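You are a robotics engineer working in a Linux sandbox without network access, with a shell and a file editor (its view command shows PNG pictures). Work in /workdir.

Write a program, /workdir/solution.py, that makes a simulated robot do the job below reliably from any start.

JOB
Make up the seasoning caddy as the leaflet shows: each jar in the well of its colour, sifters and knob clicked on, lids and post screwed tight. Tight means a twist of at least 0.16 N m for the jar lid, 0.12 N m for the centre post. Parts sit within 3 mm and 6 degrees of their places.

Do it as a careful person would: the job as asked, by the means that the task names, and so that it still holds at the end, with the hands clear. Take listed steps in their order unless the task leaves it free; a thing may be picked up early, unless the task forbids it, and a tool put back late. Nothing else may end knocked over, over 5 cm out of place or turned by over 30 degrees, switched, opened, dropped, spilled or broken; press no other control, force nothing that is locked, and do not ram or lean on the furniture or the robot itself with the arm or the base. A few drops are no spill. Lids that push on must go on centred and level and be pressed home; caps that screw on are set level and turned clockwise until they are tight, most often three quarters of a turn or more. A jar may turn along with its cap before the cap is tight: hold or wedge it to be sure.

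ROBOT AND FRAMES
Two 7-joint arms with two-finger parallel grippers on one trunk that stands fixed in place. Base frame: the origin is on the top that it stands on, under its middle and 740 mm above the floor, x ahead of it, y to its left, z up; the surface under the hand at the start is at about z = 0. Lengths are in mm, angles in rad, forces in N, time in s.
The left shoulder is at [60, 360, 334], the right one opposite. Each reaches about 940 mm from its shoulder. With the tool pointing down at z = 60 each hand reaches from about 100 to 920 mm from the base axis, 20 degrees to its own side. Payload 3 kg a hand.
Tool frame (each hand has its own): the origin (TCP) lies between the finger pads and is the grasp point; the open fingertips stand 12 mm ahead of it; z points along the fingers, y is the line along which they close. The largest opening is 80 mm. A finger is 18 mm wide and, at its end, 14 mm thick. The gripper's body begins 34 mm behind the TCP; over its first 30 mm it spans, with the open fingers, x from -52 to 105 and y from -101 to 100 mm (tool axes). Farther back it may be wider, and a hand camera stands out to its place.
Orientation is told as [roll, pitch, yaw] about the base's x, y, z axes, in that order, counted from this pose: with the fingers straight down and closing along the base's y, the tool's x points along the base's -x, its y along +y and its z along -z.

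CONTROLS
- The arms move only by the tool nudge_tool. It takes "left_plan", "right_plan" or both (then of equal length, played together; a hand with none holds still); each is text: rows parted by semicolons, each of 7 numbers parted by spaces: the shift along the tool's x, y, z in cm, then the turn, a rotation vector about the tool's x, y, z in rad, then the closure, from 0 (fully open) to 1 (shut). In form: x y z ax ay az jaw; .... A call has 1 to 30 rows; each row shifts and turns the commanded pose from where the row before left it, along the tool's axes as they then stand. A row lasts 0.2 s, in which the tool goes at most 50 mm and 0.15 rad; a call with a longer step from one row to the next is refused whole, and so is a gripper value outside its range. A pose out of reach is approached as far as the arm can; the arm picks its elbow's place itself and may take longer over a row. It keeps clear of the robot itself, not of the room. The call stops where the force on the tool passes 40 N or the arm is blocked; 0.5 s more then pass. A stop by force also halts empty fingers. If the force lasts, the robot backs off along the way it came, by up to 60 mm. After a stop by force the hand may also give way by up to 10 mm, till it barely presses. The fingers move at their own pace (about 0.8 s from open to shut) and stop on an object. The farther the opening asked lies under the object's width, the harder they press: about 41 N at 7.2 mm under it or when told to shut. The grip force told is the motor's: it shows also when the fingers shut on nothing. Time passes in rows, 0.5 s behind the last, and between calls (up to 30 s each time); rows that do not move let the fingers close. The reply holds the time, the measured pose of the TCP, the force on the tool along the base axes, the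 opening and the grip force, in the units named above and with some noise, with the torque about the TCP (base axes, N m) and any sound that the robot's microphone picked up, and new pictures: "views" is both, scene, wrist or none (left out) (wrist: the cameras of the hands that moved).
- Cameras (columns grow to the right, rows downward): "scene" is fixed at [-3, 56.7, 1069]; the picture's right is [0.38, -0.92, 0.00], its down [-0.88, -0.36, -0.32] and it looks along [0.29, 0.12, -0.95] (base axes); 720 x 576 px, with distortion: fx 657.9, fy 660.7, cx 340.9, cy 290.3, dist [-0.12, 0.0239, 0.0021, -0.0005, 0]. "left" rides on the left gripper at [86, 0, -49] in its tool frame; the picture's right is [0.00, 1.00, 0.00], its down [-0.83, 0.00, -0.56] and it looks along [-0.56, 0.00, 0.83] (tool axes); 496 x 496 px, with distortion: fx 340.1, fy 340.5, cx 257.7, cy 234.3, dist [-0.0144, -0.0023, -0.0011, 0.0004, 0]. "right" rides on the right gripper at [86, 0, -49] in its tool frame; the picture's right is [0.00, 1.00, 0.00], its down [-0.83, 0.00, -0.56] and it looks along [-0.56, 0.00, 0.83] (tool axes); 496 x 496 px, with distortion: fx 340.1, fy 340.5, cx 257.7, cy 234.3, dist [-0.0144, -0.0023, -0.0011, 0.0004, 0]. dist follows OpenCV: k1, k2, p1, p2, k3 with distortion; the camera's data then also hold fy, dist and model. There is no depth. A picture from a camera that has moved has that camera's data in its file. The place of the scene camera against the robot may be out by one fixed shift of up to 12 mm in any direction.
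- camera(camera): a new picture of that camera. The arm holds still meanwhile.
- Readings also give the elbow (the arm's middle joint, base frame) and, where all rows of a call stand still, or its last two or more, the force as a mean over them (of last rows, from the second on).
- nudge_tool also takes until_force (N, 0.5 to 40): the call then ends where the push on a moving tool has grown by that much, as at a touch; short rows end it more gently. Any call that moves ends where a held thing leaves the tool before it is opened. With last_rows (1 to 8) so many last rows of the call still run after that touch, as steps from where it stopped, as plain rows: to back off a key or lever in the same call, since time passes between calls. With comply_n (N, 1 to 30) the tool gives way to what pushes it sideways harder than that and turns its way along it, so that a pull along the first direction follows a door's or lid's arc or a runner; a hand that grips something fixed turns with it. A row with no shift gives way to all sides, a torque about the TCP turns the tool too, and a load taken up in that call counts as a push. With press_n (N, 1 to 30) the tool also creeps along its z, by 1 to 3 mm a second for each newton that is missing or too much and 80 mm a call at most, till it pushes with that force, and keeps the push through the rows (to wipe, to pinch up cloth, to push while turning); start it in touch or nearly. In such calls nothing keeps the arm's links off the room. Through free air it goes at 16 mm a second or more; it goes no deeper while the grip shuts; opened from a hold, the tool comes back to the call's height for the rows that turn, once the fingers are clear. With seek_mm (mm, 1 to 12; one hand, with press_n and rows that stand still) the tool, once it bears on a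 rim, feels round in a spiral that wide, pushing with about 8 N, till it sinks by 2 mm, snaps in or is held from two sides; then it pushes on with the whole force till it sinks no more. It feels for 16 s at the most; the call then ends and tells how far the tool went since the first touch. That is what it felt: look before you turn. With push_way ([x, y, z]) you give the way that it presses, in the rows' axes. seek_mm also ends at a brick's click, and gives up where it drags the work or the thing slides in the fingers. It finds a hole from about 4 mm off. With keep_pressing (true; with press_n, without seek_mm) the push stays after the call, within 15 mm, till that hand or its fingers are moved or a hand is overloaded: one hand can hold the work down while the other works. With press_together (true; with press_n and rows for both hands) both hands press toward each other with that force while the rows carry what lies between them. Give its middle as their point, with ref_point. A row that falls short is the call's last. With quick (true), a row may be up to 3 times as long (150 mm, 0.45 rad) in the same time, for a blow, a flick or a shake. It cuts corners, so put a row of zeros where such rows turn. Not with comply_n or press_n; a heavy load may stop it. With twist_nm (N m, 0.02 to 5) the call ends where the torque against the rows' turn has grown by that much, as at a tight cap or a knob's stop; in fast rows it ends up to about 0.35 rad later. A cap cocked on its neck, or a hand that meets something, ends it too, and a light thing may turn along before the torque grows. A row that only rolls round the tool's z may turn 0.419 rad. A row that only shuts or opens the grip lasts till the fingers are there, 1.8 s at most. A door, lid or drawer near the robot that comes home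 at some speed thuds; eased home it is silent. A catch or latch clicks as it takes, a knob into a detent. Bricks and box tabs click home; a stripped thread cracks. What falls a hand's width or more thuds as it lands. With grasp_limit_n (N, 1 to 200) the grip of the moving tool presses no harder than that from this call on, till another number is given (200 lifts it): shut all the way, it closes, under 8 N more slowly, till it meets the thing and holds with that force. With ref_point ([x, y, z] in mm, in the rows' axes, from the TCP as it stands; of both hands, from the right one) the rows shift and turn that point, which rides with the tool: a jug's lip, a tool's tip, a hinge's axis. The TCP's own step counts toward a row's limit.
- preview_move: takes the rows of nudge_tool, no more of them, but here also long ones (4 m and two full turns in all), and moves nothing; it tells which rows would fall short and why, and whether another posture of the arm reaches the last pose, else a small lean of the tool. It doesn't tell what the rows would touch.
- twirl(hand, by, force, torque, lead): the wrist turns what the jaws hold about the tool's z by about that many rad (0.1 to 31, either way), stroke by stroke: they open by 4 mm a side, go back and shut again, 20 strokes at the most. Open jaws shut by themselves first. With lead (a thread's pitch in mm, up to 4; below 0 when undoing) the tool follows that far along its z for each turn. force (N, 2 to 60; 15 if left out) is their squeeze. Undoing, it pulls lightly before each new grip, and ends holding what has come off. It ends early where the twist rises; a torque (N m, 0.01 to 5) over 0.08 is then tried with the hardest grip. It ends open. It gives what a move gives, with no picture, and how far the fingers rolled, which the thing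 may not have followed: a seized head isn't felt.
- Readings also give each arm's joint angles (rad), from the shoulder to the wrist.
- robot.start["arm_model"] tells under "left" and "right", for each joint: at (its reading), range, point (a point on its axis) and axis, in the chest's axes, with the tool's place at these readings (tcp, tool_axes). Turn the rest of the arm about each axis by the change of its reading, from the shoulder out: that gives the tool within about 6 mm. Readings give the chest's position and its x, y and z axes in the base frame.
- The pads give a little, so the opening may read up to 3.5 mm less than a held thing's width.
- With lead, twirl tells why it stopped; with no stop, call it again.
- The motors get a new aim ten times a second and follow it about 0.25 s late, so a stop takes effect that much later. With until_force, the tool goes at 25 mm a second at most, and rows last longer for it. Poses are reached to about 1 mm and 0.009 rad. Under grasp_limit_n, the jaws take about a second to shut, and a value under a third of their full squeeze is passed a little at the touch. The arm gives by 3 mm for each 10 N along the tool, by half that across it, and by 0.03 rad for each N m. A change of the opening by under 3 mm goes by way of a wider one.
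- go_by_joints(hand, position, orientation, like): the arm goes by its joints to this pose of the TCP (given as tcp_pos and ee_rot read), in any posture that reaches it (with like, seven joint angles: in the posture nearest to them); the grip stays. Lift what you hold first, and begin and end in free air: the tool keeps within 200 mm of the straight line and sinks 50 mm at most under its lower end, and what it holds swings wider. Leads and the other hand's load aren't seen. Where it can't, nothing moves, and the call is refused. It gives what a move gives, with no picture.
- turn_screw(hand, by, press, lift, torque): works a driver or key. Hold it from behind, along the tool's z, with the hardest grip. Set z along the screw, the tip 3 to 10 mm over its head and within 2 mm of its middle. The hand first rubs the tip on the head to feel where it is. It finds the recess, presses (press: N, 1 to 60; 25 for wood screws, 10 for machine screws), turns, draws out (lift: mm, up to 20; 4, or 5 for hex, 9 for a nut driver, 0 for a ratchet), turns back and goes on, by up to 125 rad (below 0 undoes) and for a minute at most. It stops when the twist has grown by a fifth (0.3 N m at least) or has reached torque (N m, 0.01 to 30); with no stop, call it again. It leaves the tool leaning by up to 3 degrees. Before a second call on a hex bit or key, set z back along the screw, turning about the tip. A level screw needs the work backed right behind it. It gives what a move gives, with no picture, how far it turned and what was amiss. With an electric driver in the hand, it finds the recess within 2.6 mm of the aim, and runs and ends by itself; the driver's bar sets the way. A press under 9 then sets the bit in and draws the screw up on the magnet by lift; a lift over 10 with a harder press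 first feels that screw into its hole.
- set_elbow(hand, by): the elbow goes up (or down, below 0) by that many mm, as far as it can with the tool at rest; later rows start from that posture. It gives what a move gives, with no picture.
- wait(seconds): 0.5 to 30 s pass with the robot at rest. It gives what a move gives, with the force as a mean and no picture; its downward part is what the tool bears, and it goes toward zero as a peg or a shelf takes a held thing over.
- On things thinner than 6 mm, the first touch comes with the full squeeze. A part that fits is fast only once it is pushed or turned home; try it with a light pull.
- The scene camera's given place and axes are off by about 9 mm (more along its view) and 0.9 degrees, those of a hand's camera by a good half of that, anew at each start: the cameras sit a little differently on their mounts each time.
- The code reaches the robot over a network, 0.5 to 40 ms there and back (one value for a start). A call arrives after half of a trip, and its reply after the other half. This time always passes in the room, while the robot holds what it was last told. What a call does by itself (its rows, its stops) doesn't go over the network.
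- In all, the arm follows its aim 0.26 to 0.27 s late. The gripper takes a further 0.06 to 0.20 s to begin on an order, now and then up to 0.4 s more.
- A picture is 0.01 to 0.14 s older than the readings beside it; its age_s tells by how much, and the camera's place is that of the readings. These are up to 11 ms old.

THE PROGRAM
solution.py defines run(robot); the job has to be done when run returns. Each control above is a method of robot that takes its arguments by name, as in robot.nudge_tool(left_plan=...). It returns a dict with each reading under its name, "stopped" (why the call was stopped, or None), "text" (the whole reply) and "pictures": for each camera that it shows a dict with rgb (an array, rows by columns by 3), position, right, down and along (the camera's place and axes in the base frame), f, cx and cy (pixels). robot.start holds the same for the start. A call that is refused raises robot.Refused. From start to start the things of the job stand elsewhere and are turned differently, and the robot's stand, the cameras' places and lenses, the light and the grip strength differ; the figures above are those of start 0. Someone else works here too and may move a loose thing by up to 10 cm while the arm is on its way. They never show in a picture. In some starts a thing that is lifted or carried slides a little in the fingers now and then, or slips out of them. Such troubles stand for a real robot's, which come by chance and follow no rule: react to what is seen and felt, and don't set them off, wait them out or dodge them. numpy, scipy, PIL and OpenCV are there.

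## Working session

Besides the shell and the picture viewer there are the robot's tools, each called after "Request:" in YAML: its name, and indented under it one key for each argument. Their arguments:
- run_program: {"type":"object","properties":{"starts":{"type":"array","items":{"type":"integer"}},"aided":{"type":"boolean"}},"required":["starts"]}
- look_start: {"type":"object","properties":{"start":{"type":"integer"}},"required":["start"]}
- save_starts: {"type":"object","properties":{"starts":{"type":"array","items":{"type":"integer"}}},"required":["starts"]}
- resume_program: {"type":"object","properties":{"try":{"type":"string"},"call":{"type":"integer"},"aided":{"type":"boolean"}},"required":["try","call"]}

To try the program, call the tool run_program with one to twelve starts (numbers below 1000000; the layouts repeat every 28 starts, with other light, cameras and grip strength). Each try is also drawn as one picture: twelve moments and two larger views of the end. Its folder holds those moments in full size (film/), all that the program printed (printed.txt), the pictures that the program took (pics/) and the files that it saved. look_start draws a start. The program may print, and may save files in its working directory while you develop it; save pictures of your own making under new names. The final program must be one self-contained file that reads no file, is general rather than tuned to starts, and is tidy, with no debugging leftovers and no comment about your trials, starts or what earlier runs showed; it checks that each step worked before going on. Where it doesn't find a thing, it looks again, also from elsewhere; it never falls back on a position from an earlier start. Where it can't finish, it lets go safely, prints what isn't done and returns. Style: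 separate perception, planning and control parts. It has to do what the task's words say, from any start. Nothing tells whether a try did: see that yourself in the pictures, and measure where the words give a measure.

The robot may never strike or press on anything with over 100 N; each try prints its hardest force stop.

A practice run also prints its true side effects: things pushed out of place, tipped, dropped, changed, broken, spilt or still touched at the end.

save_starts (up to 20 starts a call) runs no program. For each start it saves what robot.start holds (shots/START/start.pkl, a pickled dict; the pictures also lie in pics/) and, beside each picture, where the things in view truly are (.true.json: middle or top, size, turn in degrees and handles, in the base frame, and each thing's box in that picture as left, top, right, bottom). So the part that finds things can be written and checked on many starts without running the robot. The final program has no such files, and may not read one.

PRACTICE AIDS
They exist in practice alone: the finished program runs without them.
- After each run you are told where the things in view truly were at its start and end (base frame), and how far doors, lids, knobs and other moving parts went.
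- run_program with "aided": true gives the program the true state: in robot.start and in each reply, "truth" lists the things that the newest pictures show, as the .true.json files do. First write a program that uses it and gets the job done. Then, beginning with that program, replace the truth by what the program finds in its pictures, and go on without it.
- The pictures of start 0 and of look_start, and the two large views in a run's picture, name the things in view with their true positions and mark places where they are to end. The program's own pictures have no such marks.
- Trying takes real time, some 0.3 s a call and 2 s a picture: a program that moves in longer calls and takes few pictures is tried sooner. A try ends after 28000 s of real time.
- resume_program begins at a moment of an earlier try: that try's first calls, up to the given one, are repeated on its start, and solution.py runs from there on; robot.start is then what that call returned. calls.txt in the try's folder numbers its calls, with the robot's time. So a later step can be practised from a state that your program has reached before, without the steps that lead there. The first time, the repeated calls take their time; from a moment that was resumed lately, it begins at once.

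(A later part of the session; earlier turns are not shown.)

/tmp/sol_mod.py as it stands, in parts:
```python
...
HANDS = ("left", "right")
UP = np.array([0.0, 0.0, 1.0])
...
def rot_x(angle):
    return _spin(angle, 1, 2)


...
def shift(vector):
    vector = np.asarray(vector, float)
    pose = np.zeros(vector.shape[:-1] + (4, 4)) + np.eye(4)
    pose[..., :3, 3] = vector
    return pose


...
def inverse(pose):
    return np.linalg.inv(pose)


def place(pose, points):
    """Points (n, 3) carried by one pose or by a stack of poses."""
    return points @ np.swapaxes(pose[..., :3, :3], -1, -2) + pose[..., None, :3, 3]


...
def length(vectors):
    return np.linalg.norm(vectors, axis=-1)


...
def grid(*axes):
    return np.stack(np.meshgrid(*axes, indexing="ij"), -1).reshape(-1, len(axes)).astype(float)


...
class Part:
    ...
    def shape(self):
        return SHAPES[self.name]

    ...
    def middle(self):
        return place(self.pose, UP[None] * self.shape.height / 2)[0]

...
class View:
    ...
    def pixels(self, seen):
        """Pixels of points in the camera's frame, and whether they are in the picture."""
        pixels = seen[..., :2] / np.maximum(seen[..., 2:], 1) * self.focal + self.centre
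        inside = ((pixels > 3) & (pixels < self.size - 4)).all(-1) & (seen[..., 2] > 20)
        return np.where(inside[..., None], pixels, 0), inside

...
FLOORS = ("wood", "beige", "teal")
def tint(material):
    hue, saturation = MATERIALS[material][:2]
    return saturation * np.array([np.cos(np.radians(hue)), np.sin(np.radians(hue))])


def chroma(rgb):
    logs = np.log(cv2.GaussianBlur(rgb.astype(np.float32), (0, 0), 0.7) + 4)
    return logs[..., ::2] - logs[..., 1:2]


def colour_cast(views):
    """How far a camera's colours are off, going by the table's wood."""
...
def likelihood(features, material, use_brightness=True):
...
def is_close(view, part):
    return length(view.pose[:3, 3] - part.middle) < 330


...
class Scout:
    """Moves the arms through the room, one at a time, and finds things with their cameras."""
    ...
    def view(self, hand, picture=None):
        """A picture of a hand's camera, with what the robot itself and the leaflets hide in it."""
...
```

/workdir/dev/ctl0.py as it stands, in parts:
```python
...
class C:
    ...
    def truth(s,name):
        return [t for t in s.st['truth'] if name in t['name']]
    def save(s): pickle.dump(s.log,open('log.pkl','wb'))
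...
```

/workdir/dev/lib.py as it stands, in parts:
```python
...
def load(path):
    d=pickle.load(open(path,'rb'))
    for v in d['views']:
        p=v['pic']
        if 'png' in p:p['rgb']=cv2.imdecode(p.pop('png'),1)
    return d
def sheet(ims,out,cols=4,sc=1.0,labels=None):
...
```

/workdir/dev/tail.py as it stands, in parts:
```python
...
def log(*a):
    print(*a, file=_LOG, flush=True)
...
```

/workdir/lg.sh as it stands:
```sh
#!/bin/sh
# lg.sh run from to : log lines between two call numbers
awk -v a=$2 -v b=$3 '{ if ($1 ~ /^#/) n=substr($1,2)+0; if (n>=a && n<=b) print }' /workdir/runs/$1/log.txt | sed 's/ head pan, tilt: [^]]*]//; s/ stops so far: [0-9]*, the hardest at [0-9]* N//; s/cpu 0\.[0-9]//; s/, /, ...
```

```bash
cd /workdir; export OMP_NUM_THREADS=1 OPENBLAS_NUM_THREADS=1; cat > dev/t1.py <<'E'
from dev.lib import *
N=sorted(map(int,os.listdir('/workdir/shots')))
rows=[]
for n in N:
    for h in HANDS:
        im=cv2.imread(f'/workdir/shots/{n}/pics/000_{h}.png')[...,::-1]
        d=pickle.load(open(f'/workdir/shots/{n}/start.pkl','rb'));im=d['pictures'][h]['rgb']
        ch=chroma(im)
        m=np.zeros(im.shape[:2],bool);m[450:490,3:30]=1;m[450:490,-25:-3]=1
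        g=im.mean(2).astype(np.float32)
        noise=np.median(abs(cv2.Laplacian(g,cv2.CV_32F)))/0.6745/np.sqrt(20)
        e=np.hypot(cv2.Sobel(g,cv2.CV_32F,1,0),cv2.Sobel(g,cv2.CV_32F,0,1));g2=cv2.GaussianBlur(g,(0,0),1.5);e2=np.hypot(cv2.Sobel(g2,cv2.CV_32F,1,0),cv2.Sobel(g2,cv2.CV_32F,0,1))
        k=e2>np.percentile(e2,99.5)
        rows.append((n,h=='right',*np.median(ch[m],0),np.median(g),noise,np.median(e[k]/e2[k]),(im>=254).any(2).mean(),d['pictures'][h]['f']))
A=np.array(rows,float);np.save('/tmp/cams.npy',A)
print(len(A));print(np.percentile(A[:,2:],[0,1,5,25,50,75,95,99,100],axis=0))
sel=[]
for c in (2,3,4,5,6):
    o=np.argsort(A[:,c]);sel+=list(o[:3])+list(o[-3:])
sheet([pickle.load(open(f'/workdir/shots/{int(A[i,0])}/start.pkl','rb'))['pictures'][HANDS[int(A[i,1])]]['rgb'] for i in sel],'/tmp/a.jpg',6,0.5,[f'{int(A[i,0])} {A[i,2:7]}' for i in sel])
d=A[:,2:4]-np.median(A[:,2:4],0);o=np.argsort(-length(d))[:14];print(np.c_[A[o,:2],d[o]])
E
python -m dev.t1
```

```text
216
[[ -0.07  -0.2   62.33   0.66   1.46   0.   340.1 ]
 [ -0.05  -0.17  70.25   0.66   1.47   0.   340.1 ]
 [ -0.04  -0.14  76.5    0.66   1.58   0.   340.1 ]
 [  0.    -0.1   91.92   0.77   1.7    0.   340.1 ]
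 [  0.03  -0.08 100.17   0.77   1.82   0.   340.1 ]
 [  0.05  -0.05 111.5    0.88   1.97   0.   340.1 ]
 [  0.08  -0.01 126.92   0.99   2.14   0.   340.1 ]
 [  0.14   0.02 145.53   1.11   2.18   0.1  340.1 ]
 [  0.21   0.02 221.67   1.22   2.27   0.39 340.1 ]]
[[ 47.     1.     0.18  -0.07]
 [114.     0.     0.12  -0.1 ]
 [175.     1.     0.13  -0.07]
 [118.     0.    -0.09   0.09]
 [101.     1.    -0.08   0.1 ]
 [125.     0.     0.05  -0.12]
 [158.     0.    -0.09   0.09]
 [108.     0.     0.11  -0.06]
 [128.     0.    -0.07   0.1 ]
 [104.     0.     0.08  -0.08]
 [117.     0.    -0.05   0.09]
 [147.     0.    -0.08   0.07]
 [  7.     1.    -0.03   0.1 ]
 [178.     1.    -0.08   0.06]]
```

View /tmp/a.jpg

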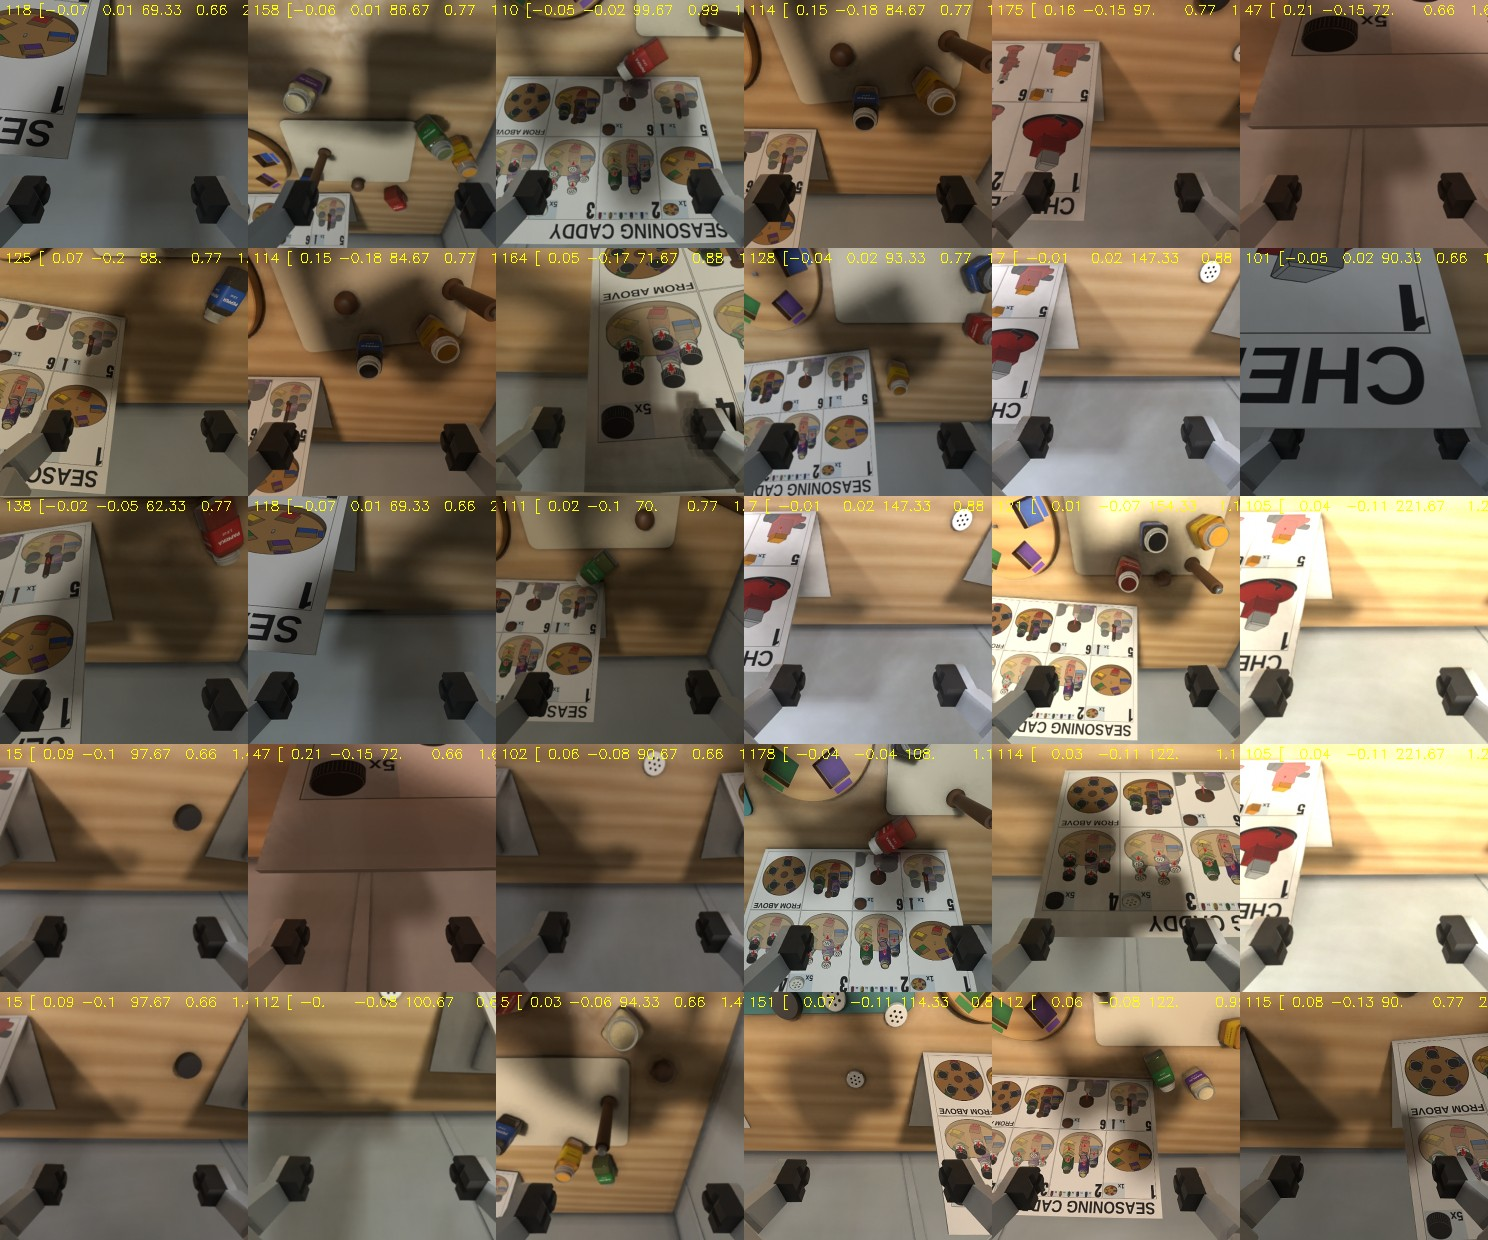

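```bash
cd /workdir; export OMP_NUM_THREADS=1 OPENBLAS_NUM_THREADS=1; cat > dev/e1.py <<'E'
from dev.ed import sub
sub('s2b_colour','''    """How far a camera's colours are off, going by the table's wood."""
    hues = np.concatenate([chroma(view.rgb)[::6, ::6].reshape(-1, 2) for view in views]) - tint("wood")
    cast = np.zeros(2)
    for reach in (0.14, 0.1, 0.08, 0.06, 0.06):
        cast = np.r_[hues[length(hues - cast) < reach], [cast]].mean(0)
    return cast
''','''    """How far a camera's colours are off: roughly going by all large surfaces, then exactly by the table's wood."""
    hues = np.concatenate([chroma(view.rgb)[::6, ::6].reshape(-1, 2) for view in views])
    some, steps = hues[::len(hues) // 4000 + 1], np.arange(-0.27, 0.28, 0.03)

    def fit(cast):
        wood, *others = (likelihood(some - cast, name, False) for name in (*FLOORS, "paper"))
        return np.log(0.5 + wood + sum(others) / 3).mean() - cast @ cast

    cast, hues = max(grid(steps, steps), key=fit), hues - tint("wood")
    for reach in (0.08, 0.06, 0.06):
        cast = np.r_[hues[length(hues - cast) < reach], [cast]].mean(0)
    return cast
''')
E
python -m dev.e1; cat > dev/t1.py <<'E'
from dev.pv import *
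A=np.load('/tmp/cams.npy');out=[]
class V:pass
t=time.time()
for a in A:
    v=V();v.rgb=pickle.load(open(f'/workdir/shots/{int(a[0])}/start.pkl','rb'))['pictures'][HANDS[int(a[1])]]['rgb']
    out.append(colour_cast([v]))
print((time.time()-t)/len(A))
out=np.array(out);d=out-A[:,2:4];print(np.median(d,0));d-=np.median(d,0);print(np.percentile(length(d),[50,90,95,99]))
o=np.argsort(-length(d))[:10];print(np.c_[A[o,:2],out[o],d[o]])
for f in sorted(glob.glob('/workdir/runs/031*')):
    R=Run(f.split('/')[-1]);end=min(R.r['check'][0]['call'],32)
    V_=[R.view(n) for n in R.file if n<=end]
    print(f[-8:],[(colour_cast([v for v in V_ if v.camera is R.cams[h]]),colour_cast([v for v in V_ if v.camera is R.cams[h]][:1]),R.cams[h].cast) for h in HANDS].__repr__().replace('array',''))
E
python -m dev.t1
```

```text
0.26801348063680863
[-0.02  0.05]
[0.03 0.07 0.13 0.37]
[[104.     0.    -0.14   0.21  -0.22   0.33]
 [105.     1.    -0.2    0.25  -0.22   0.31]
 [ 11.     0.    -0.16   0.23  -0.22   0.31]
 [124.     1.    -0.22   0.3   -0.19   0.3 ]
 [157.     1.    -0.19   0.28  -0.2    0.29]
 [160.     0.    -0.2    0.29  -0.19   0.28]
 [152.     1.    -0.19   0.24  -0.17   0.29]
 [123.     0.    -0.19   0.23  -0.17   0.27]
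 [132.     0.    -0.16   0.2   -0.17   0.27]
 [ 47.     1.     0.03   0.15  -0.16   0.25]]
_start30 [(([-0.02, -0.02]), ([-0.01, -0.04]), ([-0.02, -0.03])), (([-0.02,  0.01]), ([-0.03,  0.02]), ([-0.02,  0.02]))]
_start33 [(([ 0.02, -0.05]), ([ 0.03, -0.06]), ([ 0.02, -0.05])), (([-0.02,  0.02]), ([-0.02,  0.02]), ([-0.02,  0.02]))]
_start34 [(([ 0.01, -0.04]), ([ 0.02, -0.06]), ([ 0.02, -0.05])), (([-0.05,  0.01]), ([-0.06,  0.01]), ([-0.06,  0.01]))]
_start35 [(([ 0.01, -0.01]), ([ 0.01, -0.02]), ([ 0.01, -0.01])), (([0.02, 0.03]), ([0.01, 0.05]), ([0.03, 0.02]))]
_start38 [(([ 0.02, -0.02]), ([ 0.03, -0.03]), ([ 0.02, -0.02])), (([ 0.03, -0.  ]), ([0.02, 0.01]), ([0.03, 0.  ]))]
_start39 [(([-0.05, -0.02]), ([-0.03, -0.05]), ([-0.04, -0.04])), (([-0.01, -0.03]), ([-0.  , -0.04]), ([-0.01, -0.03]))]
_start40 [(([-0.03, -0.02]), ([-0.02, -0.04]), ([-0.03, -0.02])), (([-0.05,  0.03]), ([-0.06,  0.03]), ([-0.05,  0.03]))]
_start42 [(([ 0.04, -0.07]), ([ 0.04, -0.08]), ([ 0.04, -0.07])), (([ 0.  , -0.01]), ([-0., -0.]), ([ 0.  , -0.01]))]
_start44 [(([ 0.03, -0.04]), ([ 0.04, -0.04]), ([ 0.03, -0.04])), (([0.  , 0.02]), ([-0.01,  0.04]), ([-0.  ,  0.02]))]
_start47 [(([-0.  , -0.02]), ([ 0.  , -0.03]), ([-0.  , -0.01])), (([ 0.18, -0.09]), ([ 0.18, -0.09]), ([0.09, 0.09]))]
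_start52 [(([-0.01,  0.  ]), ([-0.  , -0.01]), ([-0.01,  0.  ])), (([-0.03,  0.05]), ([-0.04,  0.05]), ([-0.04,  0.06]))]
_start54 [(([ 0.03, -0.08]), ([ 0.04, -0.1 ]), ([ 0.03, -0.08])), (([-0.01, -0.  ]), ([-0.02,  0.01]), ([-0.01, -0.01]))]
```

```bash
cd /workdir; cat runs/031_start34/printed.txt; grep -n "RECOVER\|ADVANCE lid" runs/031_start34/log.txt | head -50
```

```text
lacking {}
Setback: the purple jar is not where it was
Setback: the purple jar slipped out of the fingers
Setback: the blue jar is not where it was
Setback: the sifter lies otherwise than it seemed from afar
Setback: the right arm did not arrive: stopped (right hand): the held thing left the tool; the commanded pose is now the measured one
Setback: the lid does not go on
Setback: the lid does not go on
Setback: the lid is not where it was
Setback: the lid does not go on
Setback: the lid does not go on
Setback: the lid is not where it was
Setback: the lid does not go on
Setback: the lid is not where it was
Setback: the lid does not go on
Setback: the lid is not where it was
Setback: the lid does not go on
Setback: the lid is not where it was
Setback: the lid does not go on
Setback: the lid does not go on
Setback: the right arm did not arrive: None
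Stopped: the lid step was given up
While withdrawing: the lid met something above the table
Not fitted: 1 x post, 1 x knob, 4 x lid
t 1646.3 calls 773 cpu 314
191:RECOVER the purple jar is not where it was
209:RECOVER the purple jar slipped out of the fingers
249:RECOVER the blue jar is not where it was
487:RECOVER the sifter lies otherwise than it seemed from afar
530:ADVANCE lid at call 385
545:RECOVER the right arm did not arrive: stopped (right hand): the held thing left the tool; the commanded pose is now the measured one
548:ADVANCE lid at call 398
554:ADVANCE lid at call 402
585:RECOVER the lid does not go on
598:ADVANCE lid at call 433
629:RECOVER the lid does not go on
642:ADVANCE lid at call 464
692:ADVANCE lid at call 500
698:RECOVER the lid is not where it was
699:ADVANCE lid at call 503
706:ADVANCE lid at call 508
739:RECOVER the lid does not go on
752:ADVANCE lid at call 541
781:RECOVER the lid does not go on
793:ADVANCE lid at call 569
798:RECOVER the lid is not where it was
799:ADVANCE lid at call 571
806:ADVANCE lid at call 576
839:RECOVER the lid does not go on
851:ADVANCE lid at call 608
856:RECOVER the lid is not where it was
857:ADVANCE lid at call 610
864:ADVANCE lid at call 615
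896:RECOVER the lid does not go on
909:ADVANCE lid at call 647
914:RECOVER the lid is not where it was
915:ADVANCE lid at call 649
925:ADVANCE lid at call 656
956:RECOVER the lid does not go on
969:ADVANCE lid at call 687
974:RECOVER the lid is not where it was
975:ADVANCE lid at call 689
982:ADVANCE lid at call 694
1013:RECOVER the lid does not go on
1025:ADVANCE lid at call 724
1054:RECOVER the lid does not go on
1065:ADVANCE lid at call 751
```

```bash
cd /workdir; export OMP_NUM_THREADS=1 OPENBLAS_NUM_THREADS=1; cat > dev/e1.py <<'E'
from dev.ed import sub
sub('s2b_colour','''    """How far a camera's colours are off: roughly going by all large surfaces, then exactly by the table's wood."""
    hues = np.concatenate([chroma(view.rgb)[::6, ::6].reshape(-1, 2) for view in views])
    some, steps = hues[::len(hues) // 4000 + 1], np.arange(-0.27, 0.28, 0.03)

    def fit(cast):
        wood, *others = (likelihood(some - cast, name, False) for name in (*FLOORS, "paper"))
        return np.log(0.5 + wood + sum(others) / 3).mean() - cast @ cast

    cast, hues = max(grid(steps, steps), key=fit), hues - tint("wood")
    for reach in (0.08, 0.06, 0.06):
        cast = np.r_[hues[length(hues - cast) < reach], [cast]].mean(0)
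    return cast
''','''    """How far a camera's colours are off: roughly going by the grey fingers, then exactly by the table's wood."""
    hues = np.concatenate([chroma(view.rgb)[::6, ::6].reshape(-1, 2) for view in views])
    fingers = np.concatenate([view.fixed_depth[:-1:3, :-1:3].ravel() < 105 for view in views])
    cast, hues = np.median(hues[fingers], 0) - tint("paper"), hues - tint("wood")
    for reach in (0.12, 0.1, 0.08, 0.06, 0.06):
        cast = np.r_[hues[length(hues - cast) < reach], [cast]].mean(0)
    return cast
''')
E
python -m dev.e1; cat > dev/t1.py <<'E'
from dev.pv import *
A=np.load('/tmp/cams.npy');out=[];fin=[]
t=time.time()
for a in A:
    st=pickle.load(open(f'/workdir/shots/{int(a[0])}/start.pkl','rb'))
    class Rb:start=st
    if a[1]==0:S=Scout(Rb)
    v=S.survey_views[int(a[1])]
    out.append(colour_cast([v]));fin.append(np.median(chroma(v.rgb)[::2,::2][v.fixed_depth[:-1,:-1]<105],0)-tint('paper'))
print((time.time()-t)/len(A),(v.fixed_depth<105).mean())
out=np.array(out);d=out-np.array(fin);print(np.median(d,0));print(np.percentile(length(d),[50,90,95,99]))
o=np.argsort(-length(d))[:8];print(np.c_[A[o,:2],out[o],d[o]])
print(np.percentile(out,[0,1,5,50,95,99,100],axis=0))
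for f in sorted(glob.glob('/workdir/runs/031*')):
    R=Run(f.split('/')[-1]);end=min(R.r['check'][0]['call'],32)
    V_=[R.view(n) for n in R.file if n<=end]
    F=lambda h:np.median(np.concatenate([chroma(v.rgb)[::2,::2][v.fixed_depth[:-1,:-1]<105] for v in V_ if v.camera is R.cams[h]]),0)-tint('paper')
    print(f[-8:],[(F(h),colour_cast([v for v in V_ if v.camera is R.cams[h]]),R.cams[h].cast) for h in HANDS].__repr__().replace('array',''))
E
python -m dev.t1
```

```text
0.037338856193754405 0.106482153513653
[ 0.01 -0.02]
[0.03 0.06 0.06 0.08]
[[132.     0.    -0.04   0.03  -0.03   0.09]
 [110.     0.     0.04  -0.05   0.06  -0.07]
 [127.     0.     0.02  -0.02   0.04  -0.07]
 [160.     0.    -0.07   0.1   -0.03   0.07]
 [162.     0.    -0.    -0.04   0.05  -0.06]
 [  8.     1.     0.02   0.01  -0.03   0.07]
 [120.     1.     0.03  -0.04  -0.05   0.05]
 [147.     0.    -0.04  -0.     0.05  -0.05]]
[[-0.08 -0.14]
 [-0.07 -0.14]
 [-0.05 -0.1 ]
 [ 0.   -0.03]
 [ 0.06  0.05]
 [ 0.11  0.07]
 [ 0.19  0.1 ]]
_start30 [(([-0.03, -0.01]), ([-0.02, -0.02]), ([-0.02, -0.03])), (([-0.01,  0.01]), ([-0.02,  0.02]), ([-0.02,  0.02]))]
_start33 [(([ 0.01, -0.02]), ([ 0.02, -0.05]), ([ 0.02, -0.05])), (([-0.02,  0.01]), ([-0.02,  0.01]), ([-0.02,  0.02]))]
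_start34 [(([-0.  , -0.01]), ([ 0.02, -0.05]), ([ 0.02, -0.05])), (([-0.06,  0.01]), ([-0.06,  0.01]), ([-0.06,  0.01]))]
_start35 [(([0.  , 0.01]), ([ 0.01, -0.01]), ([ 0.01, -0.01])), (([0.03, 0.03]), ([0.02, 0.03]), ([0.03, 0.02]))]
_start38 [(([ 0.03, -0.02]), ([ 0.02, -0.02]), ([ 0.02, -0.02])), (([ 0.05, -0.02]), ([ 0.03, -0.  ]), ([0.03, 0.  ]))]
_start39 [(([-0.04, -0.03]), ([-0.04, -0.04]), ([-0.04, -0.04])), (([ 0.01, -0.05]), ([-0.01, -0.03]), ([-0.01, -0.03]))]
_start40 [(([-0.04,  0.01]), ([-0.03, -0.02]), ([-0.03, -0.02])), (([-0.06,  0.04]), ([-0.05,  0.03]), ([-0.05,  0.03]))]
_start42 [(([ 0.03, -0.05]), ([ 0.04, -0.07]), ([ 0.04, -0.07])), (([ 0.  , -0.01]), ([ 0.  , -0.01]), ([ 0.  , -0.01]))]
_start44 [(([ 0.04, -0.04]), ([ 0.03, -0.04]), ([ 0.03, -0.04])), (([0.01, 0.  ]), ([0.  , 0.02]), ([-0.  ,  0.02]))]
_start47 [(([-0.01,  0.02]), ([-0.  , -0.02]), ([-0.  , -0.01])), (([ 0.22, -0.1 ]), ([ 0.18, -0.09]), ([0.09, 0.09]))]
_start52 [(([-0.  , -0.01]), ([-0.01,  0.01]), ([-0.01,  0.  ])), (([-0.02,  0.03]), ([-0.03,  0.05]), ([-0.04,  0.06]))]
_start54 [(([ 0.02, -0.04]), ([ 0.03, -0.09]), ([ 0.03, -0.08])), (([-0.01, -0.  ]), ([-0.01, -0.  ]), ([-0.01, -0.01]))]
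```

```bash
cd /workdir; ./lg.sh 031_start34 385 434 190
```

```text
  #385 728.1 nudge5 r  p=[237.7,-93.0,167.1] e=[0,0.0,1.59] F=[0,0.3,-0.6] T=[0.02,0,0.01] op=52.9 
ADVANCE lid at call 385
MOVE lid right from [ 392.6 -598.    10.3] to seat [ 368.7 -131.8   89.2] cost 3.0
  #386 731.0 nudge1 r  p=[237.8,-93.0,167.1] e=[0,0.0,1.59] F=[-0.5,-0.3,-0.6] T=[-0.01,-0.02,-0.04] op=61.3 cpu 1.9
  #387 733.1 go_by r  p=[400.8,-246.0,171.7] e=[0.02,0,0.33] F=[0.4,-0.2,-0.6] T=[-0.01,-0.03,0.01] op=61.3 
  #388 735.0 go_by r  p=[434.0,-494.8,172.3] e=[0.01,0.01,-0.94] F=[-0.2,0.3,0] T=[-0.02,-0.02,0.04] op=61.3 
  #389 736.3 go_by r  p=[393.4,-598.3,70.3] e=[0,0.0,-1.45] F=[0.5,-0.4,-0.7] T=[-0.01,-0.03,-0.01] op=61.3 
  #390 camera right 
CONFIRM lid True grades [0.56,0.54,0.62,0.63] moved [ 0.  0. -0.] at [ 392.6 -598.    10.3] err [-0.4  0.  -0.7] tilt 0:0
  #391 740.1 nudge15 r {'until_force': 5} p=[391.9,-598.3,13.5] e=[0,0.0,-1.45] F=[-0.3,0.3,1.0] T=[-0.03,-0.01,0] op=61.3 
  #392 740.9 go_by r  p=[393.4,-598.0,14.7] e=[0,0.0,-1.45] F=[0.5,-1.0,-0.3] T=[-0.02,-0.03,-0.01] op=61.3 
  #393 742.6 nudge1 r  p=[393.4,-598.0,14.8] e=[0,0.0,-1.45] F=[-0.2,-0.2,0.4] T=[-0.01,0,0.04] op=46.0 
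  #394 camera right 
HELD lid support [0.76] best 0.76 change [ 0.4 -0.2 -0.5  0.   0.5 -0. ] given err [ 0.4  0.1 -0.7] tilt 0:0 seen err [ 0.2  0.5 -0.2] tilt 1:0
  #395 744.0 nudge4 r  p=[392.8,-597.6,56.8] e=[0,0.0,-1.45] F=[0.3,0.1,-0.1] T=[0.01,-0.04,-0.02] op=46.0 
  #396 746.3 go_by r  p=[434.3,-520.3,193.8] e=[0.01,0.01,-1.32] F=[-0.9,0.2,0.4] T=[0,0.01,-0.02] op=0.0  stopped (right hand): the held thing left the tool; the commanded pose is now the m
RECOVER the right arm did not arrive: stopped (right hand): the held thing left the tool; the commanded pose is now the measured one
  #397 747.8 wait r {'seconds': 1.0} p=[434.4,-520.4,193.8] e=[0.01,0.01,-1.32] F=[-0.4,0.5,-0.2] T=[-0.02,0.01,0.03] op=0.0 
  #398 749.2 nudge1 r  p=[434.3,-520.4,193.8] e=[0.01,0.01,-1.32] F=[-0.3,0.8,-0.9] T=[-0.02,0.02,0.01] op=61.4 
ADVANCE lid at call 398
  #399 751.8 go_by r  p=[407.0,-533.7,160.8] e=[0,0,-1.31] F=[0.3,-0.3,0.7] T=[-0.01,0.01,-0.01] op=61.4 cpu 1.7
  #400 camera right 
  #401 755.5 go_by r  p=[391.4,-573.3,161.1] e=[0,0,0.52] F=[-0.8,0.3,0] T=[0.01,0.04,-0.01] op=61.4 
  #402 camera right 
FIND lid [[377.0,-576.0,10.0]]
ADVANCE lid at call 402
MOVE lid right from [ 376.8 -575.8   10.3] to seat [ 368.7 -131.8   89.2] cost 3.0
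  #403 760.6 go_by r  p=[377.4,-576.3,70.0] e=[0,0,-1.09] F=[0.8,-0.6,0.4] T=[0.01,-0.01,0.02] op=61.4 cpu 2.5
  #404 camera right 
CONFIRM lid True grades [0.27,0.13,0.27,0.26] moved [ 0.1 -0.3  0. ] at [ 376.9 -576.1   10.3] err [ 0.9  0.9 -0.7] tilt 0:180
  #405 764.6 nudge16 r {'until_force': 5} p=[377.4,-575.7,14.3] e=[0,0,-1.09] F=[-0.8,0,-0.5] T=[0.01,0,-0.02] op=61.4 
  #406 766.1 nudge1 r  p=[377.5,-576.1,14.5] e=[0.01,0,-1.09] F=[0.7,-0.1,0.1] T=[0,-0.01,-0.01] op=46.3 
  #407 camera right 
HELD lid support [0.47] best 0.47 change [-1.8  0.3  0.3  1.1 -2.6  0. ] given err [ 0.4  0.2 -0.7] tilt 0:180 seen err [ 1.5 -1.5 -1. ] tilt 3:180
  #408 767.5 nudge4 r  p=[377.3,-574.8,57.0] e=[0.01,0,-1.09] F=[-0.2,0.5,-1.0] T=[-0.02,-0.01,-0.01] op=46.3 
  #409 769.5 go_by r  p=[418.5,-500.9,193.6] e=[0.03,0.02,-0.92] F=[0.3,0.3,-0.1] T=[0,-0.02,-0.02] op=46.3 
  #410 770.8 go_by r  p=[435.0,-263.3,193.7] e=[0.03,0.03,-0.43] F=[-0.2,-0.4,-0.5] T=[-0.01,0,0.01] op=46.3 
  #411 772.0 go_by r  p=[368.8,-131.9,145.8] e=[0,0,-0.11] F=[0.2,-0.2,-1.1] T=[-0.04,0.01,0] op=46.3 
  #412 camera right 
HELD lid support [0.51] best 0.51 change [ 0.6 -0.2 -1.  -0.9  2.6 -0. ] given err [ 2.5  0.1 -0.7] tilt 3:180 seen err [1.7 0.1 0.2] tilt 0:180
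CONFIRM sifter True grades [0.18] moved [ 1.4 -1.4  0. ] at [ 370.2 -133.2  103.5] err [ 1.2 -1.2  0.5] tilt 0:0
  #413 773.4 go_by r  p=[371.3,-133.7,129.3] e=[-0.01,-0.05,-0.11] F=[-0.2,-0.2,0.1] T=[-0.01,0.01,0.01] op=46.3 
  #414 774.2 go_by r  p=[371.2,-133.7,129.4] e=[-0.01,-0.05,-0.11] F=[-0.8,-0.8,0] T=[0.01,-0.01,0.02] op=46.3 
  #415 776.0 nudge19 r {'until_force': 5} p=[371.4,-132.5,122.8] e=[-0.01,-0.05,-0.11] F=[0.3,-0.2,0.9] T=[0.02,0.02,0.03] op=46.3  stopped in row 6 (right hand): force changed; the commande
LOWERED to [ 0.3  0.6 15.1]
  #416 792.9 nudge3 r {'seek_mm': 4,'press_n': 10,'push_way': [0.04898039418715918,0.012984030898269494,0.9987153427913799]} p=[375.4,-134.9,121.7] e=[-0.01,-0.05,-0.11] F=[-0.4,3.9,7.4] T=[
  #417 794.3 nudge4 r  p=[373.1,-137.6,142.1] e=[-0.02,-0.05,-0.11] F=[-0.4,-0.3,-0.4] T=[0.01,0.01,0.02] op=46.3 
  #418 camera right 
HELD lid support [0.6] best 0.6 change [-0.2 -0.2 -0.4 -0.3  3.2 -0. ] given err [ 2.2  0.3 -0.5] tilt 3:179 seen err [ 2.1  0.1 -0.2] tilt 1:179
CONFIRM sifter True grades [0.55] moved [-1.6  1.  -0. ] at [ 368.5 -132.2  103.5] err [-0.5 -0.2  0.5] tilt 0:0
  #419 795.6 go_by r  p=[370.1,-132.4,129.1] e=[-0.02,-0.1,-0.11] F=[-0.7,-0.2,-0.5] T=[0.01,0,-0.01] op=46.3 
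  #420 796.5 go_by r  p=[370.2,-132.2,129.3] e=[-0.02,-0.1,-0.11] F=[-0.7,0,-0.2] T=[-0.01,-0.02,0.02] op=46.3 
  #421 798.1 nudge19 r {'until_force': 5} p=[369.5,-131.4,122.0] e=[-0.03,-0.1,-0.12] F=[-0.7,-0.4,1.0] T=[0.05,0.01,-0.02] op=46.3  stopped in row 5 (right hand): force changed; the command
LOWERED to [ 0.2  0.3 14.7]
  #422 815.0 nudge3 r {'seek_mm': 4,'press_n': 10,'push_way': [0.10480716882888248,0.027842153382795547,0.994102747132852]} p=[372.3,-125.6,121.2] e=[-0.02,-0.09,-0.12] F=[-2.6,-0.5,7.4] T=[
  #423 816.4 nudge4 r  p=[372.6,-126.4,142.8] e=[-0.02,-0.1,-0.12] F=[0,0.5,-1.1] T=[0.01,-0.01,0.02] op=46.2 
RECOVER the lid does not go on
  #424 817.9 wait r {'seconds': 1.0} p=[372.6,-126.3,142.8] e=[-0.02,-0.1,-0.12] F=[0.9,-0.3,1.1] T=[-0.01,0,0.01] op=46.2 
  #425 819.5 go_by r  p=[372.9,-126.9,177.4] e=[-0.02,-0.09,-0.11] F=[-0.3,-0.8,-0.2] T=[0.01,0.03,-0.01] op=46.2 
  #426 825.0 go_by r  p=[399.5,-441.4,191.6] e=[0.06,-0.06,2.38] F=[0.1,0.2,0.1] T=[0,-0.01,-0.01] op=46.2 
  #427 826.5 go_by r  p=[371.9,-496.0,64.3] e=[0,-0.1,2.88] F=[0.2,-0.4,0] T=[0.02,-0.01,0.01] op=46.2 
  #428 camera right 
HELD lid support [0.7] best 0.7 change [-0.   0.  -0.3 -0.   2.9  0. ] given err [-2.3  0.5 -0.9] tilt 2:180 seen err [-2.1  0.4 -0.6] tilt 0:180
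  #429 827.7 go_by r  p=[372.3,-496.7,32.6] e=[-0.02,-0.15,2.88] F=[0.1,0.1,-0.3] T=[0.01,0.03,0.03] op=46.2 
  #430 828.5 go_by r  p=[372.2,-496.7,32.8] e=[-0.02,-0.15,2.88] F=[0.8,1.0,0.2] T=[0.04,-0.02,-0.01] op=46.2 
  #431 831.2 nudge16 r {'until_force': 4} p=[371.0,-495.5,22.5] e=[-0.02,-0.15,2.88] F=[0.9,-0.5,0.7] T=[-0.03,-0.03,-0.02] op=46.2  stopped in row 11 (right hand): force changed; the comman
LOWERED to [-0.2  0.6  1.6]
  #432 832.1 nudge1 r  p=[371.0,-495.5,22.4] e=[-0.02,-0.16,2.88] F=[-0.3,-1.1,0.1] T=[-0.01,-0.02,0.01] op=61.4 
  #433 833.7 nudge5 r  p=[377.4,-498.6,76.6] e=[-0.02,-0.15,2.88] F=[0.9,0.7,0.1] T=[-0.03,-0.01,0.01] op=61.4 
ADVANCE lid at call 433
MOVE lid right from [ 372.  -496.    18.3] to seat [367.5 -47.5  89.2] cost 3.0
  #434 839.1 go_by r  p=[372.4,-496.1,78.0] e=[0,0.0,2.09] F=[-0.2,-0.1,0.5] T=[0.01,0.02,0.01] op=61.4 cpu 3.2
```

```bash
cd /workdir; export OMP_NUM_THREADS=1 OPENBLAS_NUM_THREADS=1; cat > dev/t1.py <<'E'
from dev.pv import *
R=Run('031_start34');ims=[];lab=[]
for n in [n for n in R.file if 389<n<620]:
    v=R.view(n)
    for t in R.truth(n,'lid'):
        if t['tilt']>150 or n in(390,394):
            p=Part('lid',shift(t['centre'])@rot_x(np.pi*(t['tilt']>150))@shift(-UP*10.3))
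            if v.pixels(place(inverse(v.pose),p.middle[None]))[1][0] and is_close(v,p):
                c=np.int32(v.pixels(place(inverse(v.pose),p.middle[None]))[0][0])
                im=cv2.getRectSubPix(np.uint8(255*(v.rgb/255.)**.55),(180,180),(float(c[0]),float(c[1])));ims.append(im);lab.append(n)
sheet(ims[:24],'/tmp/a.jpg',6,1.35,lab)
print(R.truth(404,'lid'))
E
python -m dev.t1; python -m dev.c4 031 | tail -40
```

```text
[{'name': 'jar lid', 'centre': [215.0, -383.0, 19.0], 'size': [47.0, 47.0, 21.0], 'yaw': 43.0, 'tilt': 0, 'foot_top_z': [8.0, 29.0]}, {'name': 'jar lid', 'centre': [33.0, -487.0, 11.0], 'size': [47.0, 47.0, 21.0], 'yaw': -91.0, 'tilt': 0, 'foot_top_z': [0.0, 21.0]}, {'name': 'jar lid', 'centre': [146.0, -255.0, 11.0], 'size': [47.0, 47.0, 21.0], 'yaw': 106.0, 'tilt': 0, 'foot_top_z': [0.0, 21.0]}, {'name': 'jar lid', 'centre': [376.0, -577.0, 11.0], 'size': [47.0, 47.0, 21.0], 'yaw': 120.0, 'tilt': 180, 'foot_top_z': [0.0, 21.0]}, {'name': 'jar lid', 'centre': [393.0, -335.0, 19.0], 'size': [47.0, 47.0, 21.0], 'yaw': -40.0, 'tilt': 0, 'foot_top_z': [8.0, 29.0]}]
031_start30 call 458 grip no 26 width 46.1 after 1.9 z 64.8
031_start34 call 162 grip no 5 width 43.7 after 2.1 z 120.0
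031_start34 call 396 grip no 19 width 46.0 after 3.7 z 193.8
post 93 [141. 141. 142. 242. 279. 329.]
knob/sifter 82 [190. 191. 199. 245. 308. 483.]
jar 94 [227. 248. 249. 254. 319. 345.]
lid 217 [106. 107. 194. 194. 250. 337.]
```

View /tmp/a.jpg

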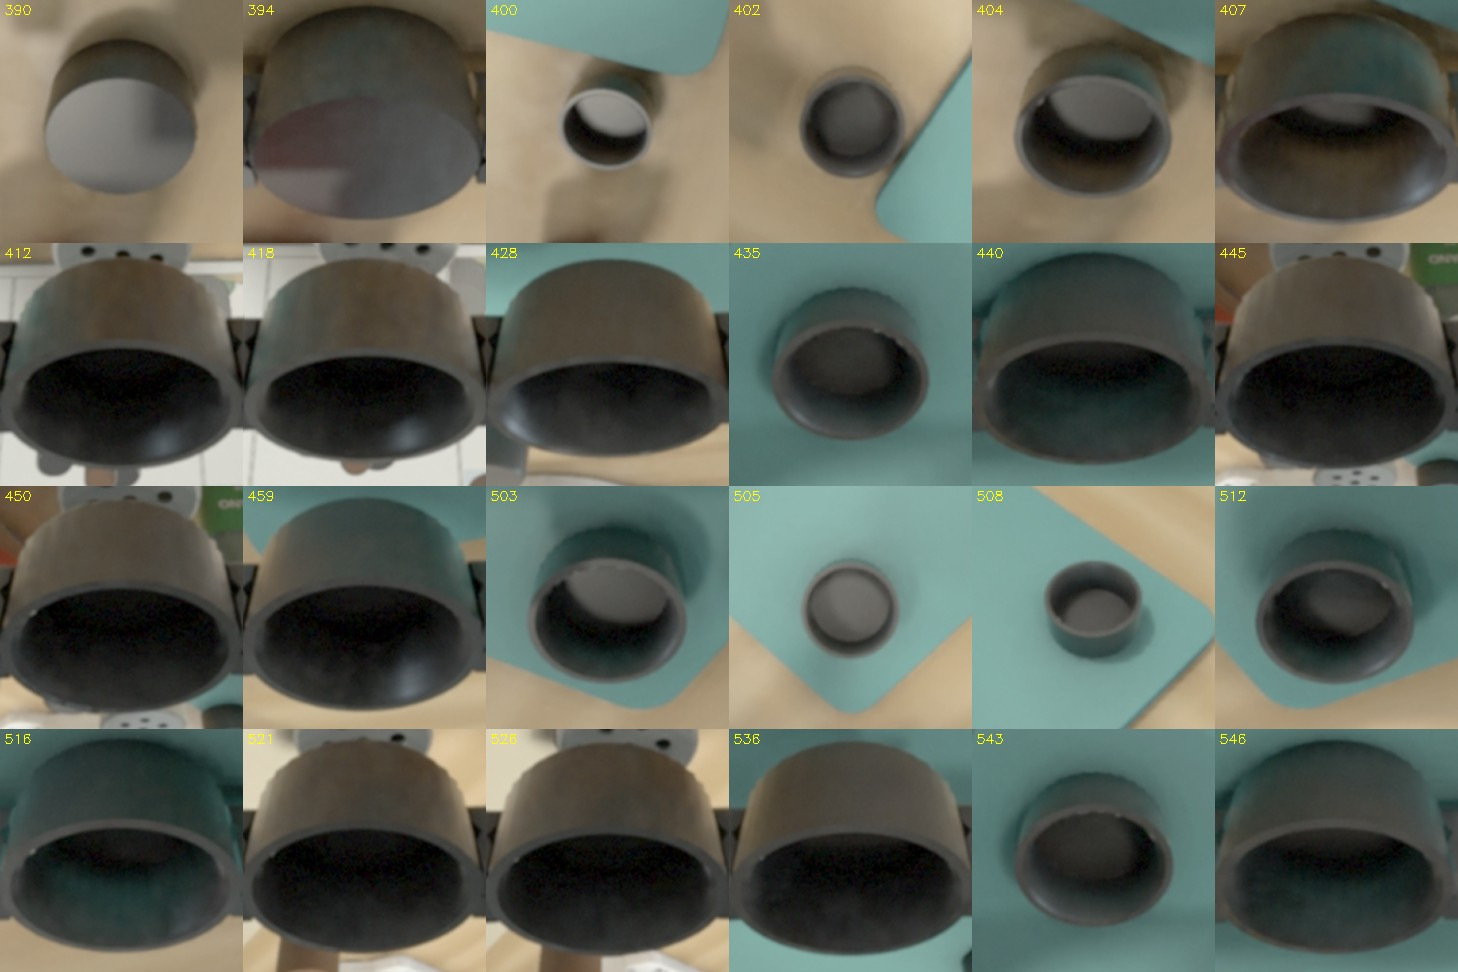

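```bash
cd /workdir; cat runs/031_start52/printed.txt | uniq -c; grep -n "RECOVER" runs/031_start52/log.txt | head -3; n=$(grep -n "RECOVER the left arm fell" runs/031_start52/log.txt | head -1 | cut -d: -f1); sed -n "$((n-14)),$((n+22))p" runs/031_start52/log.txt | cut -c1-330
```

```text
      1 lacking {}
     16 Setback: the left arm fell short of its aim
      1 Stopped: the jar step was given up
      1 Not fitted: 1 x red jar, 1 x post, 1 x knob, 5 x lid, 5 x sifter
      1 t 697.3 calls 282 cpu 197
217:RECOVER the left arm fell short of its aim
227:RECOVER the left arm fell short of its aim
238:RECOVER the left arm fell short of its aim
  #158 331.8 nudge22 l {'until_force': 6} p=[286.9, 142.5, 79.8] e=[0.0, 0.21, -0.31] F=[-1.3, 0.2, 1.9] T=[0.02, -0.02, -0.03] op=43.7 cpu 0.0 stopped in row 19 (left hand): force changed; the commanded pose now lies on the row's lin
LOWERED to [0.4 0.4 0.5]
  #159 332.7 nudge1 l  p=[286.8, 142.5, 79.8] e=[0.0, 0.21, -0.31] F=[-1.5, 0.5, 0.0] T=[0.0, 0.01, 0.02] op=58.5 cpu 0.0
  #160 334.3 nudge5 l  p=[297.7, 139.9, 133.8] e=[-0.0, 0.21, -0.31] F=[0.6, -0.1, 0.1] T=[-0.02, -0.02, 0.0] op=58.5 cpu 0.0
ADVANCE jar at call 160
  #161 338.7 nudge1 l  p=[297.6, 139.6, 133.4] e=[0.0, 0.21, -0.31] F=[-0.5, -0.3, 0.2] T=[0.01, 0.05, 0.0] op=0.0 cpu 3.3
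  #162 341.3 go_by l  p=[242.0, 467.7, 173.2] e=[0.02, 0.69, 0.28] F=[-0.2, -0.6, 0.3] T=[-0.01, -0.05, 0.0] op=0.0 cpu 0.5
  #163 342.5 go_by l  p=[183.6, 506.1, 102.1] e=[0.0, 0.8, 0.4] F=[0.4, 0.3, 0.2] T=[0.02, 0.04, 0.02] op=0.0 cpu 0.0
  #164 camera left cpu 0.0
CONFIRM red jar True grades [0.42, 0.42, 0.72, 0.66] moved [-0. -0. -0.] at [126.8 496.5  21.9] err [ 0.8 -0.5 -0.1] tilt 90:90
  #165 346.4 nudge15 l {'until_force': 5} p=[148.6, 491.0, 63.1] e=[0.0, 0.8, 0.39] F=[-0.4, -0.2, 0.4] T=[0.01, -0.02, -0.02] op=0.0 cpu 0.3
  #166 347.8 nudge9 l {'until_force': 3} p=[148.4, 490.9, 59.1] e=[0.0, 0.8, 0.39] F=[-0.5, 0.2, 0.8] T=[0.02, -0.01, -0.02] op=0.0 cpu 0.0 stopped in row 4 (left hand): force changed; the commanded pose now lies on the row's line
  #167 354.3 nudge30 l {'press_n': 6, 'push_way': [-0.7180524388147366, -0.0027839485962132173, 0.6959834371178834]} p=[148.5, 607.7, 36.0] e=[0.0, 0.8, 0.39] F=[1.1, 0.6, 0.6] T=[0.0, -0.01, -0.03] op=0.0 cpu 0.0
  #168 357.3 nudge12 l {'press_n': 6, 'push_way': [-0.7180524388147366, -0.0027839485962132173, 0.6959834371178834]} p=[148.8, 654.5, 21.0] e=[0.0, 0.79, 0.39] F=[-0.5, -0.5, 0.2] T=[-0.02, -0.01, -0.02] op=0.0 cpu 0.0
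RECOVER the left arm fell short of its aim
ADVANCE jar at call 168
  #169 362.1 go_by l  p=[174.0, 604.8, 173.1] e=[-0.01, 0.79, 0.39] F=[-0.4, 0.0, 0.0] T=[0.02, -0.02, 0.03] op=0.0 cpu 3.2
  #170 363.2 go_by l  p=[184.3, 505.4, 101.6] e=[0.0, 0.8, 0.39] F=[0.5, -0.4, -0.5] T=[0.02, 0.0, 0.0] op=0.0 cpu 0.0
  #171 camera left cpu 0.0
CONFIRM red jar True grades [0.42, 0.42, 0.67, 0.61] moved [-0.1  0.2  0. ] at [126.7 496.6  21.9] err [ 6.7  0.6 -0.1] tilt 90:90
  #172 367.1 nudge15 l {'until_force': 5} p=[147.6, 491.1, 64.2] e=[-0.0, 0.8, 0.39] F=[-0.4, -0.1, 0.8] T=[-0.01, -0.02, -0.02] op=0.0 cpu 0.3
  #173 368.7 nudge9 l {'until_force': 3} p=[147.9, 490.8, 59.0] e=[-0.0, 0.8, 0.39] F=[0.0, -0.1, 0.3] T=[0.02, 0.01, -0.01] op=0.0 cpu 0.0 stopped in row 6 (left hand): force changed; the commanded pose now lies on the row's line
  #174 375.3 nudge30 l {'press_n': 6, 'push_way': [-0.7166590256282779, 0.0013948465040322564, 0.6974223221182109]} p=[148.1, 607.5, 34.5] e=[-0.0, 0.8, 0.39] F=[-0.5, -0.8, -0.2] T=[0.03, -0.03, 0.01] op=0.0 cpu 0.0
  #175 378.2 nudge12 l {'press_n': 6, 'push_way': [-0.7166590256282779, 0.0013948465040322564, 0.6974223221182109]} p=[148.4, 654.2, 18.6] e=[-0.0, 0.8, 0.39] F=[0.4, 0.2, -0.5] T=[0.06, 0.01, 0.04] op=0.0 cpu 0.0
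RECOVER the left arm fell short of its aim
ADVANCE jar at call 175
  #176 383.1 go_by l  p=[174.3, 604.1, 172.8] e=[-0.02, 0.79, 0.39] F=[-0.4, 0.0, 0.3] T=[0.03, 0.02, 0.03] op=0.0 cpu 3.3
  #177 384.2 go_by l  p=[184.3, 506.3, 101.4] e=[0.01, 0.8, 0.4] F=[-0.2, 0.0, 0.0] T=[0.02, 0.06, -0.02] op=0.0 cpu 0.0
  #178 camera left cpu 0.0
CONFIRM red jar True grades [0.42, 0.42, 0.72, 0.68] moved [0.5 0.9 0. ] at [127.2 497.6  21.9] err [17.2  7.6 -0.1] tilt 90:90
  #179 387.8 nudge14 l {'until_force': 5} p=[147.8, 491.2, 62.9] e=[-0.0, 0.79, 0.41] F=[-0.5, 0.4, 0.1] T=[-0.03, 0.0, -0.03] op=0.0 cpu 0.2
  #180 388.7 go_by l  p=[148.3, 492.7, 63.8] e=[-0.0, 0.8, 0.41] F=[0.6, 0.2, 0.0] T=[-0.01, 0.0, 0.0] op=0.0 cpu 0.0
  #181 390.2 nudge8 l {'until_force': 3} p=[148.2, 492.0, 58.9] e=[-0.0, 0.8, 0.41] F=[1.1, 0.2, 0.1] T=[0.0, -0.01, 0.02] op=0.0 cpu 0.0 stopped in row 5 (left hand): force changed; the commanded pose now lies on the row's line
  #182 396.7 nudge30 l {'press_n': 6, 'push_way': [-0.7180524388147366, 0.0034799305253596846, 0.6959803051780615]} p=[148.3, 610.1, 29.5] e=[0.0, 0.8, 0.41] F=[-0.4, -0.3, -0.2] T=[0.01, 0.01, -0.01] op=0.0 cpu 0.0
  #183 399.7 nudge12 l {'press_n': 6, 'push_way': [-0.7180524388147366, 0.0034799305253596846, 0.6959803051780615]} p=[148.6, 655.2, 15.0] e=[-0.0, 0.8, 0.41] F=[1.2, -7.5, 9.9] T=[-0.08, 0.03, 0.01] op=0.0 cpu 0.0
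RECOVER the left arm fell short of its aim
ADVANCE jar at call 183
```

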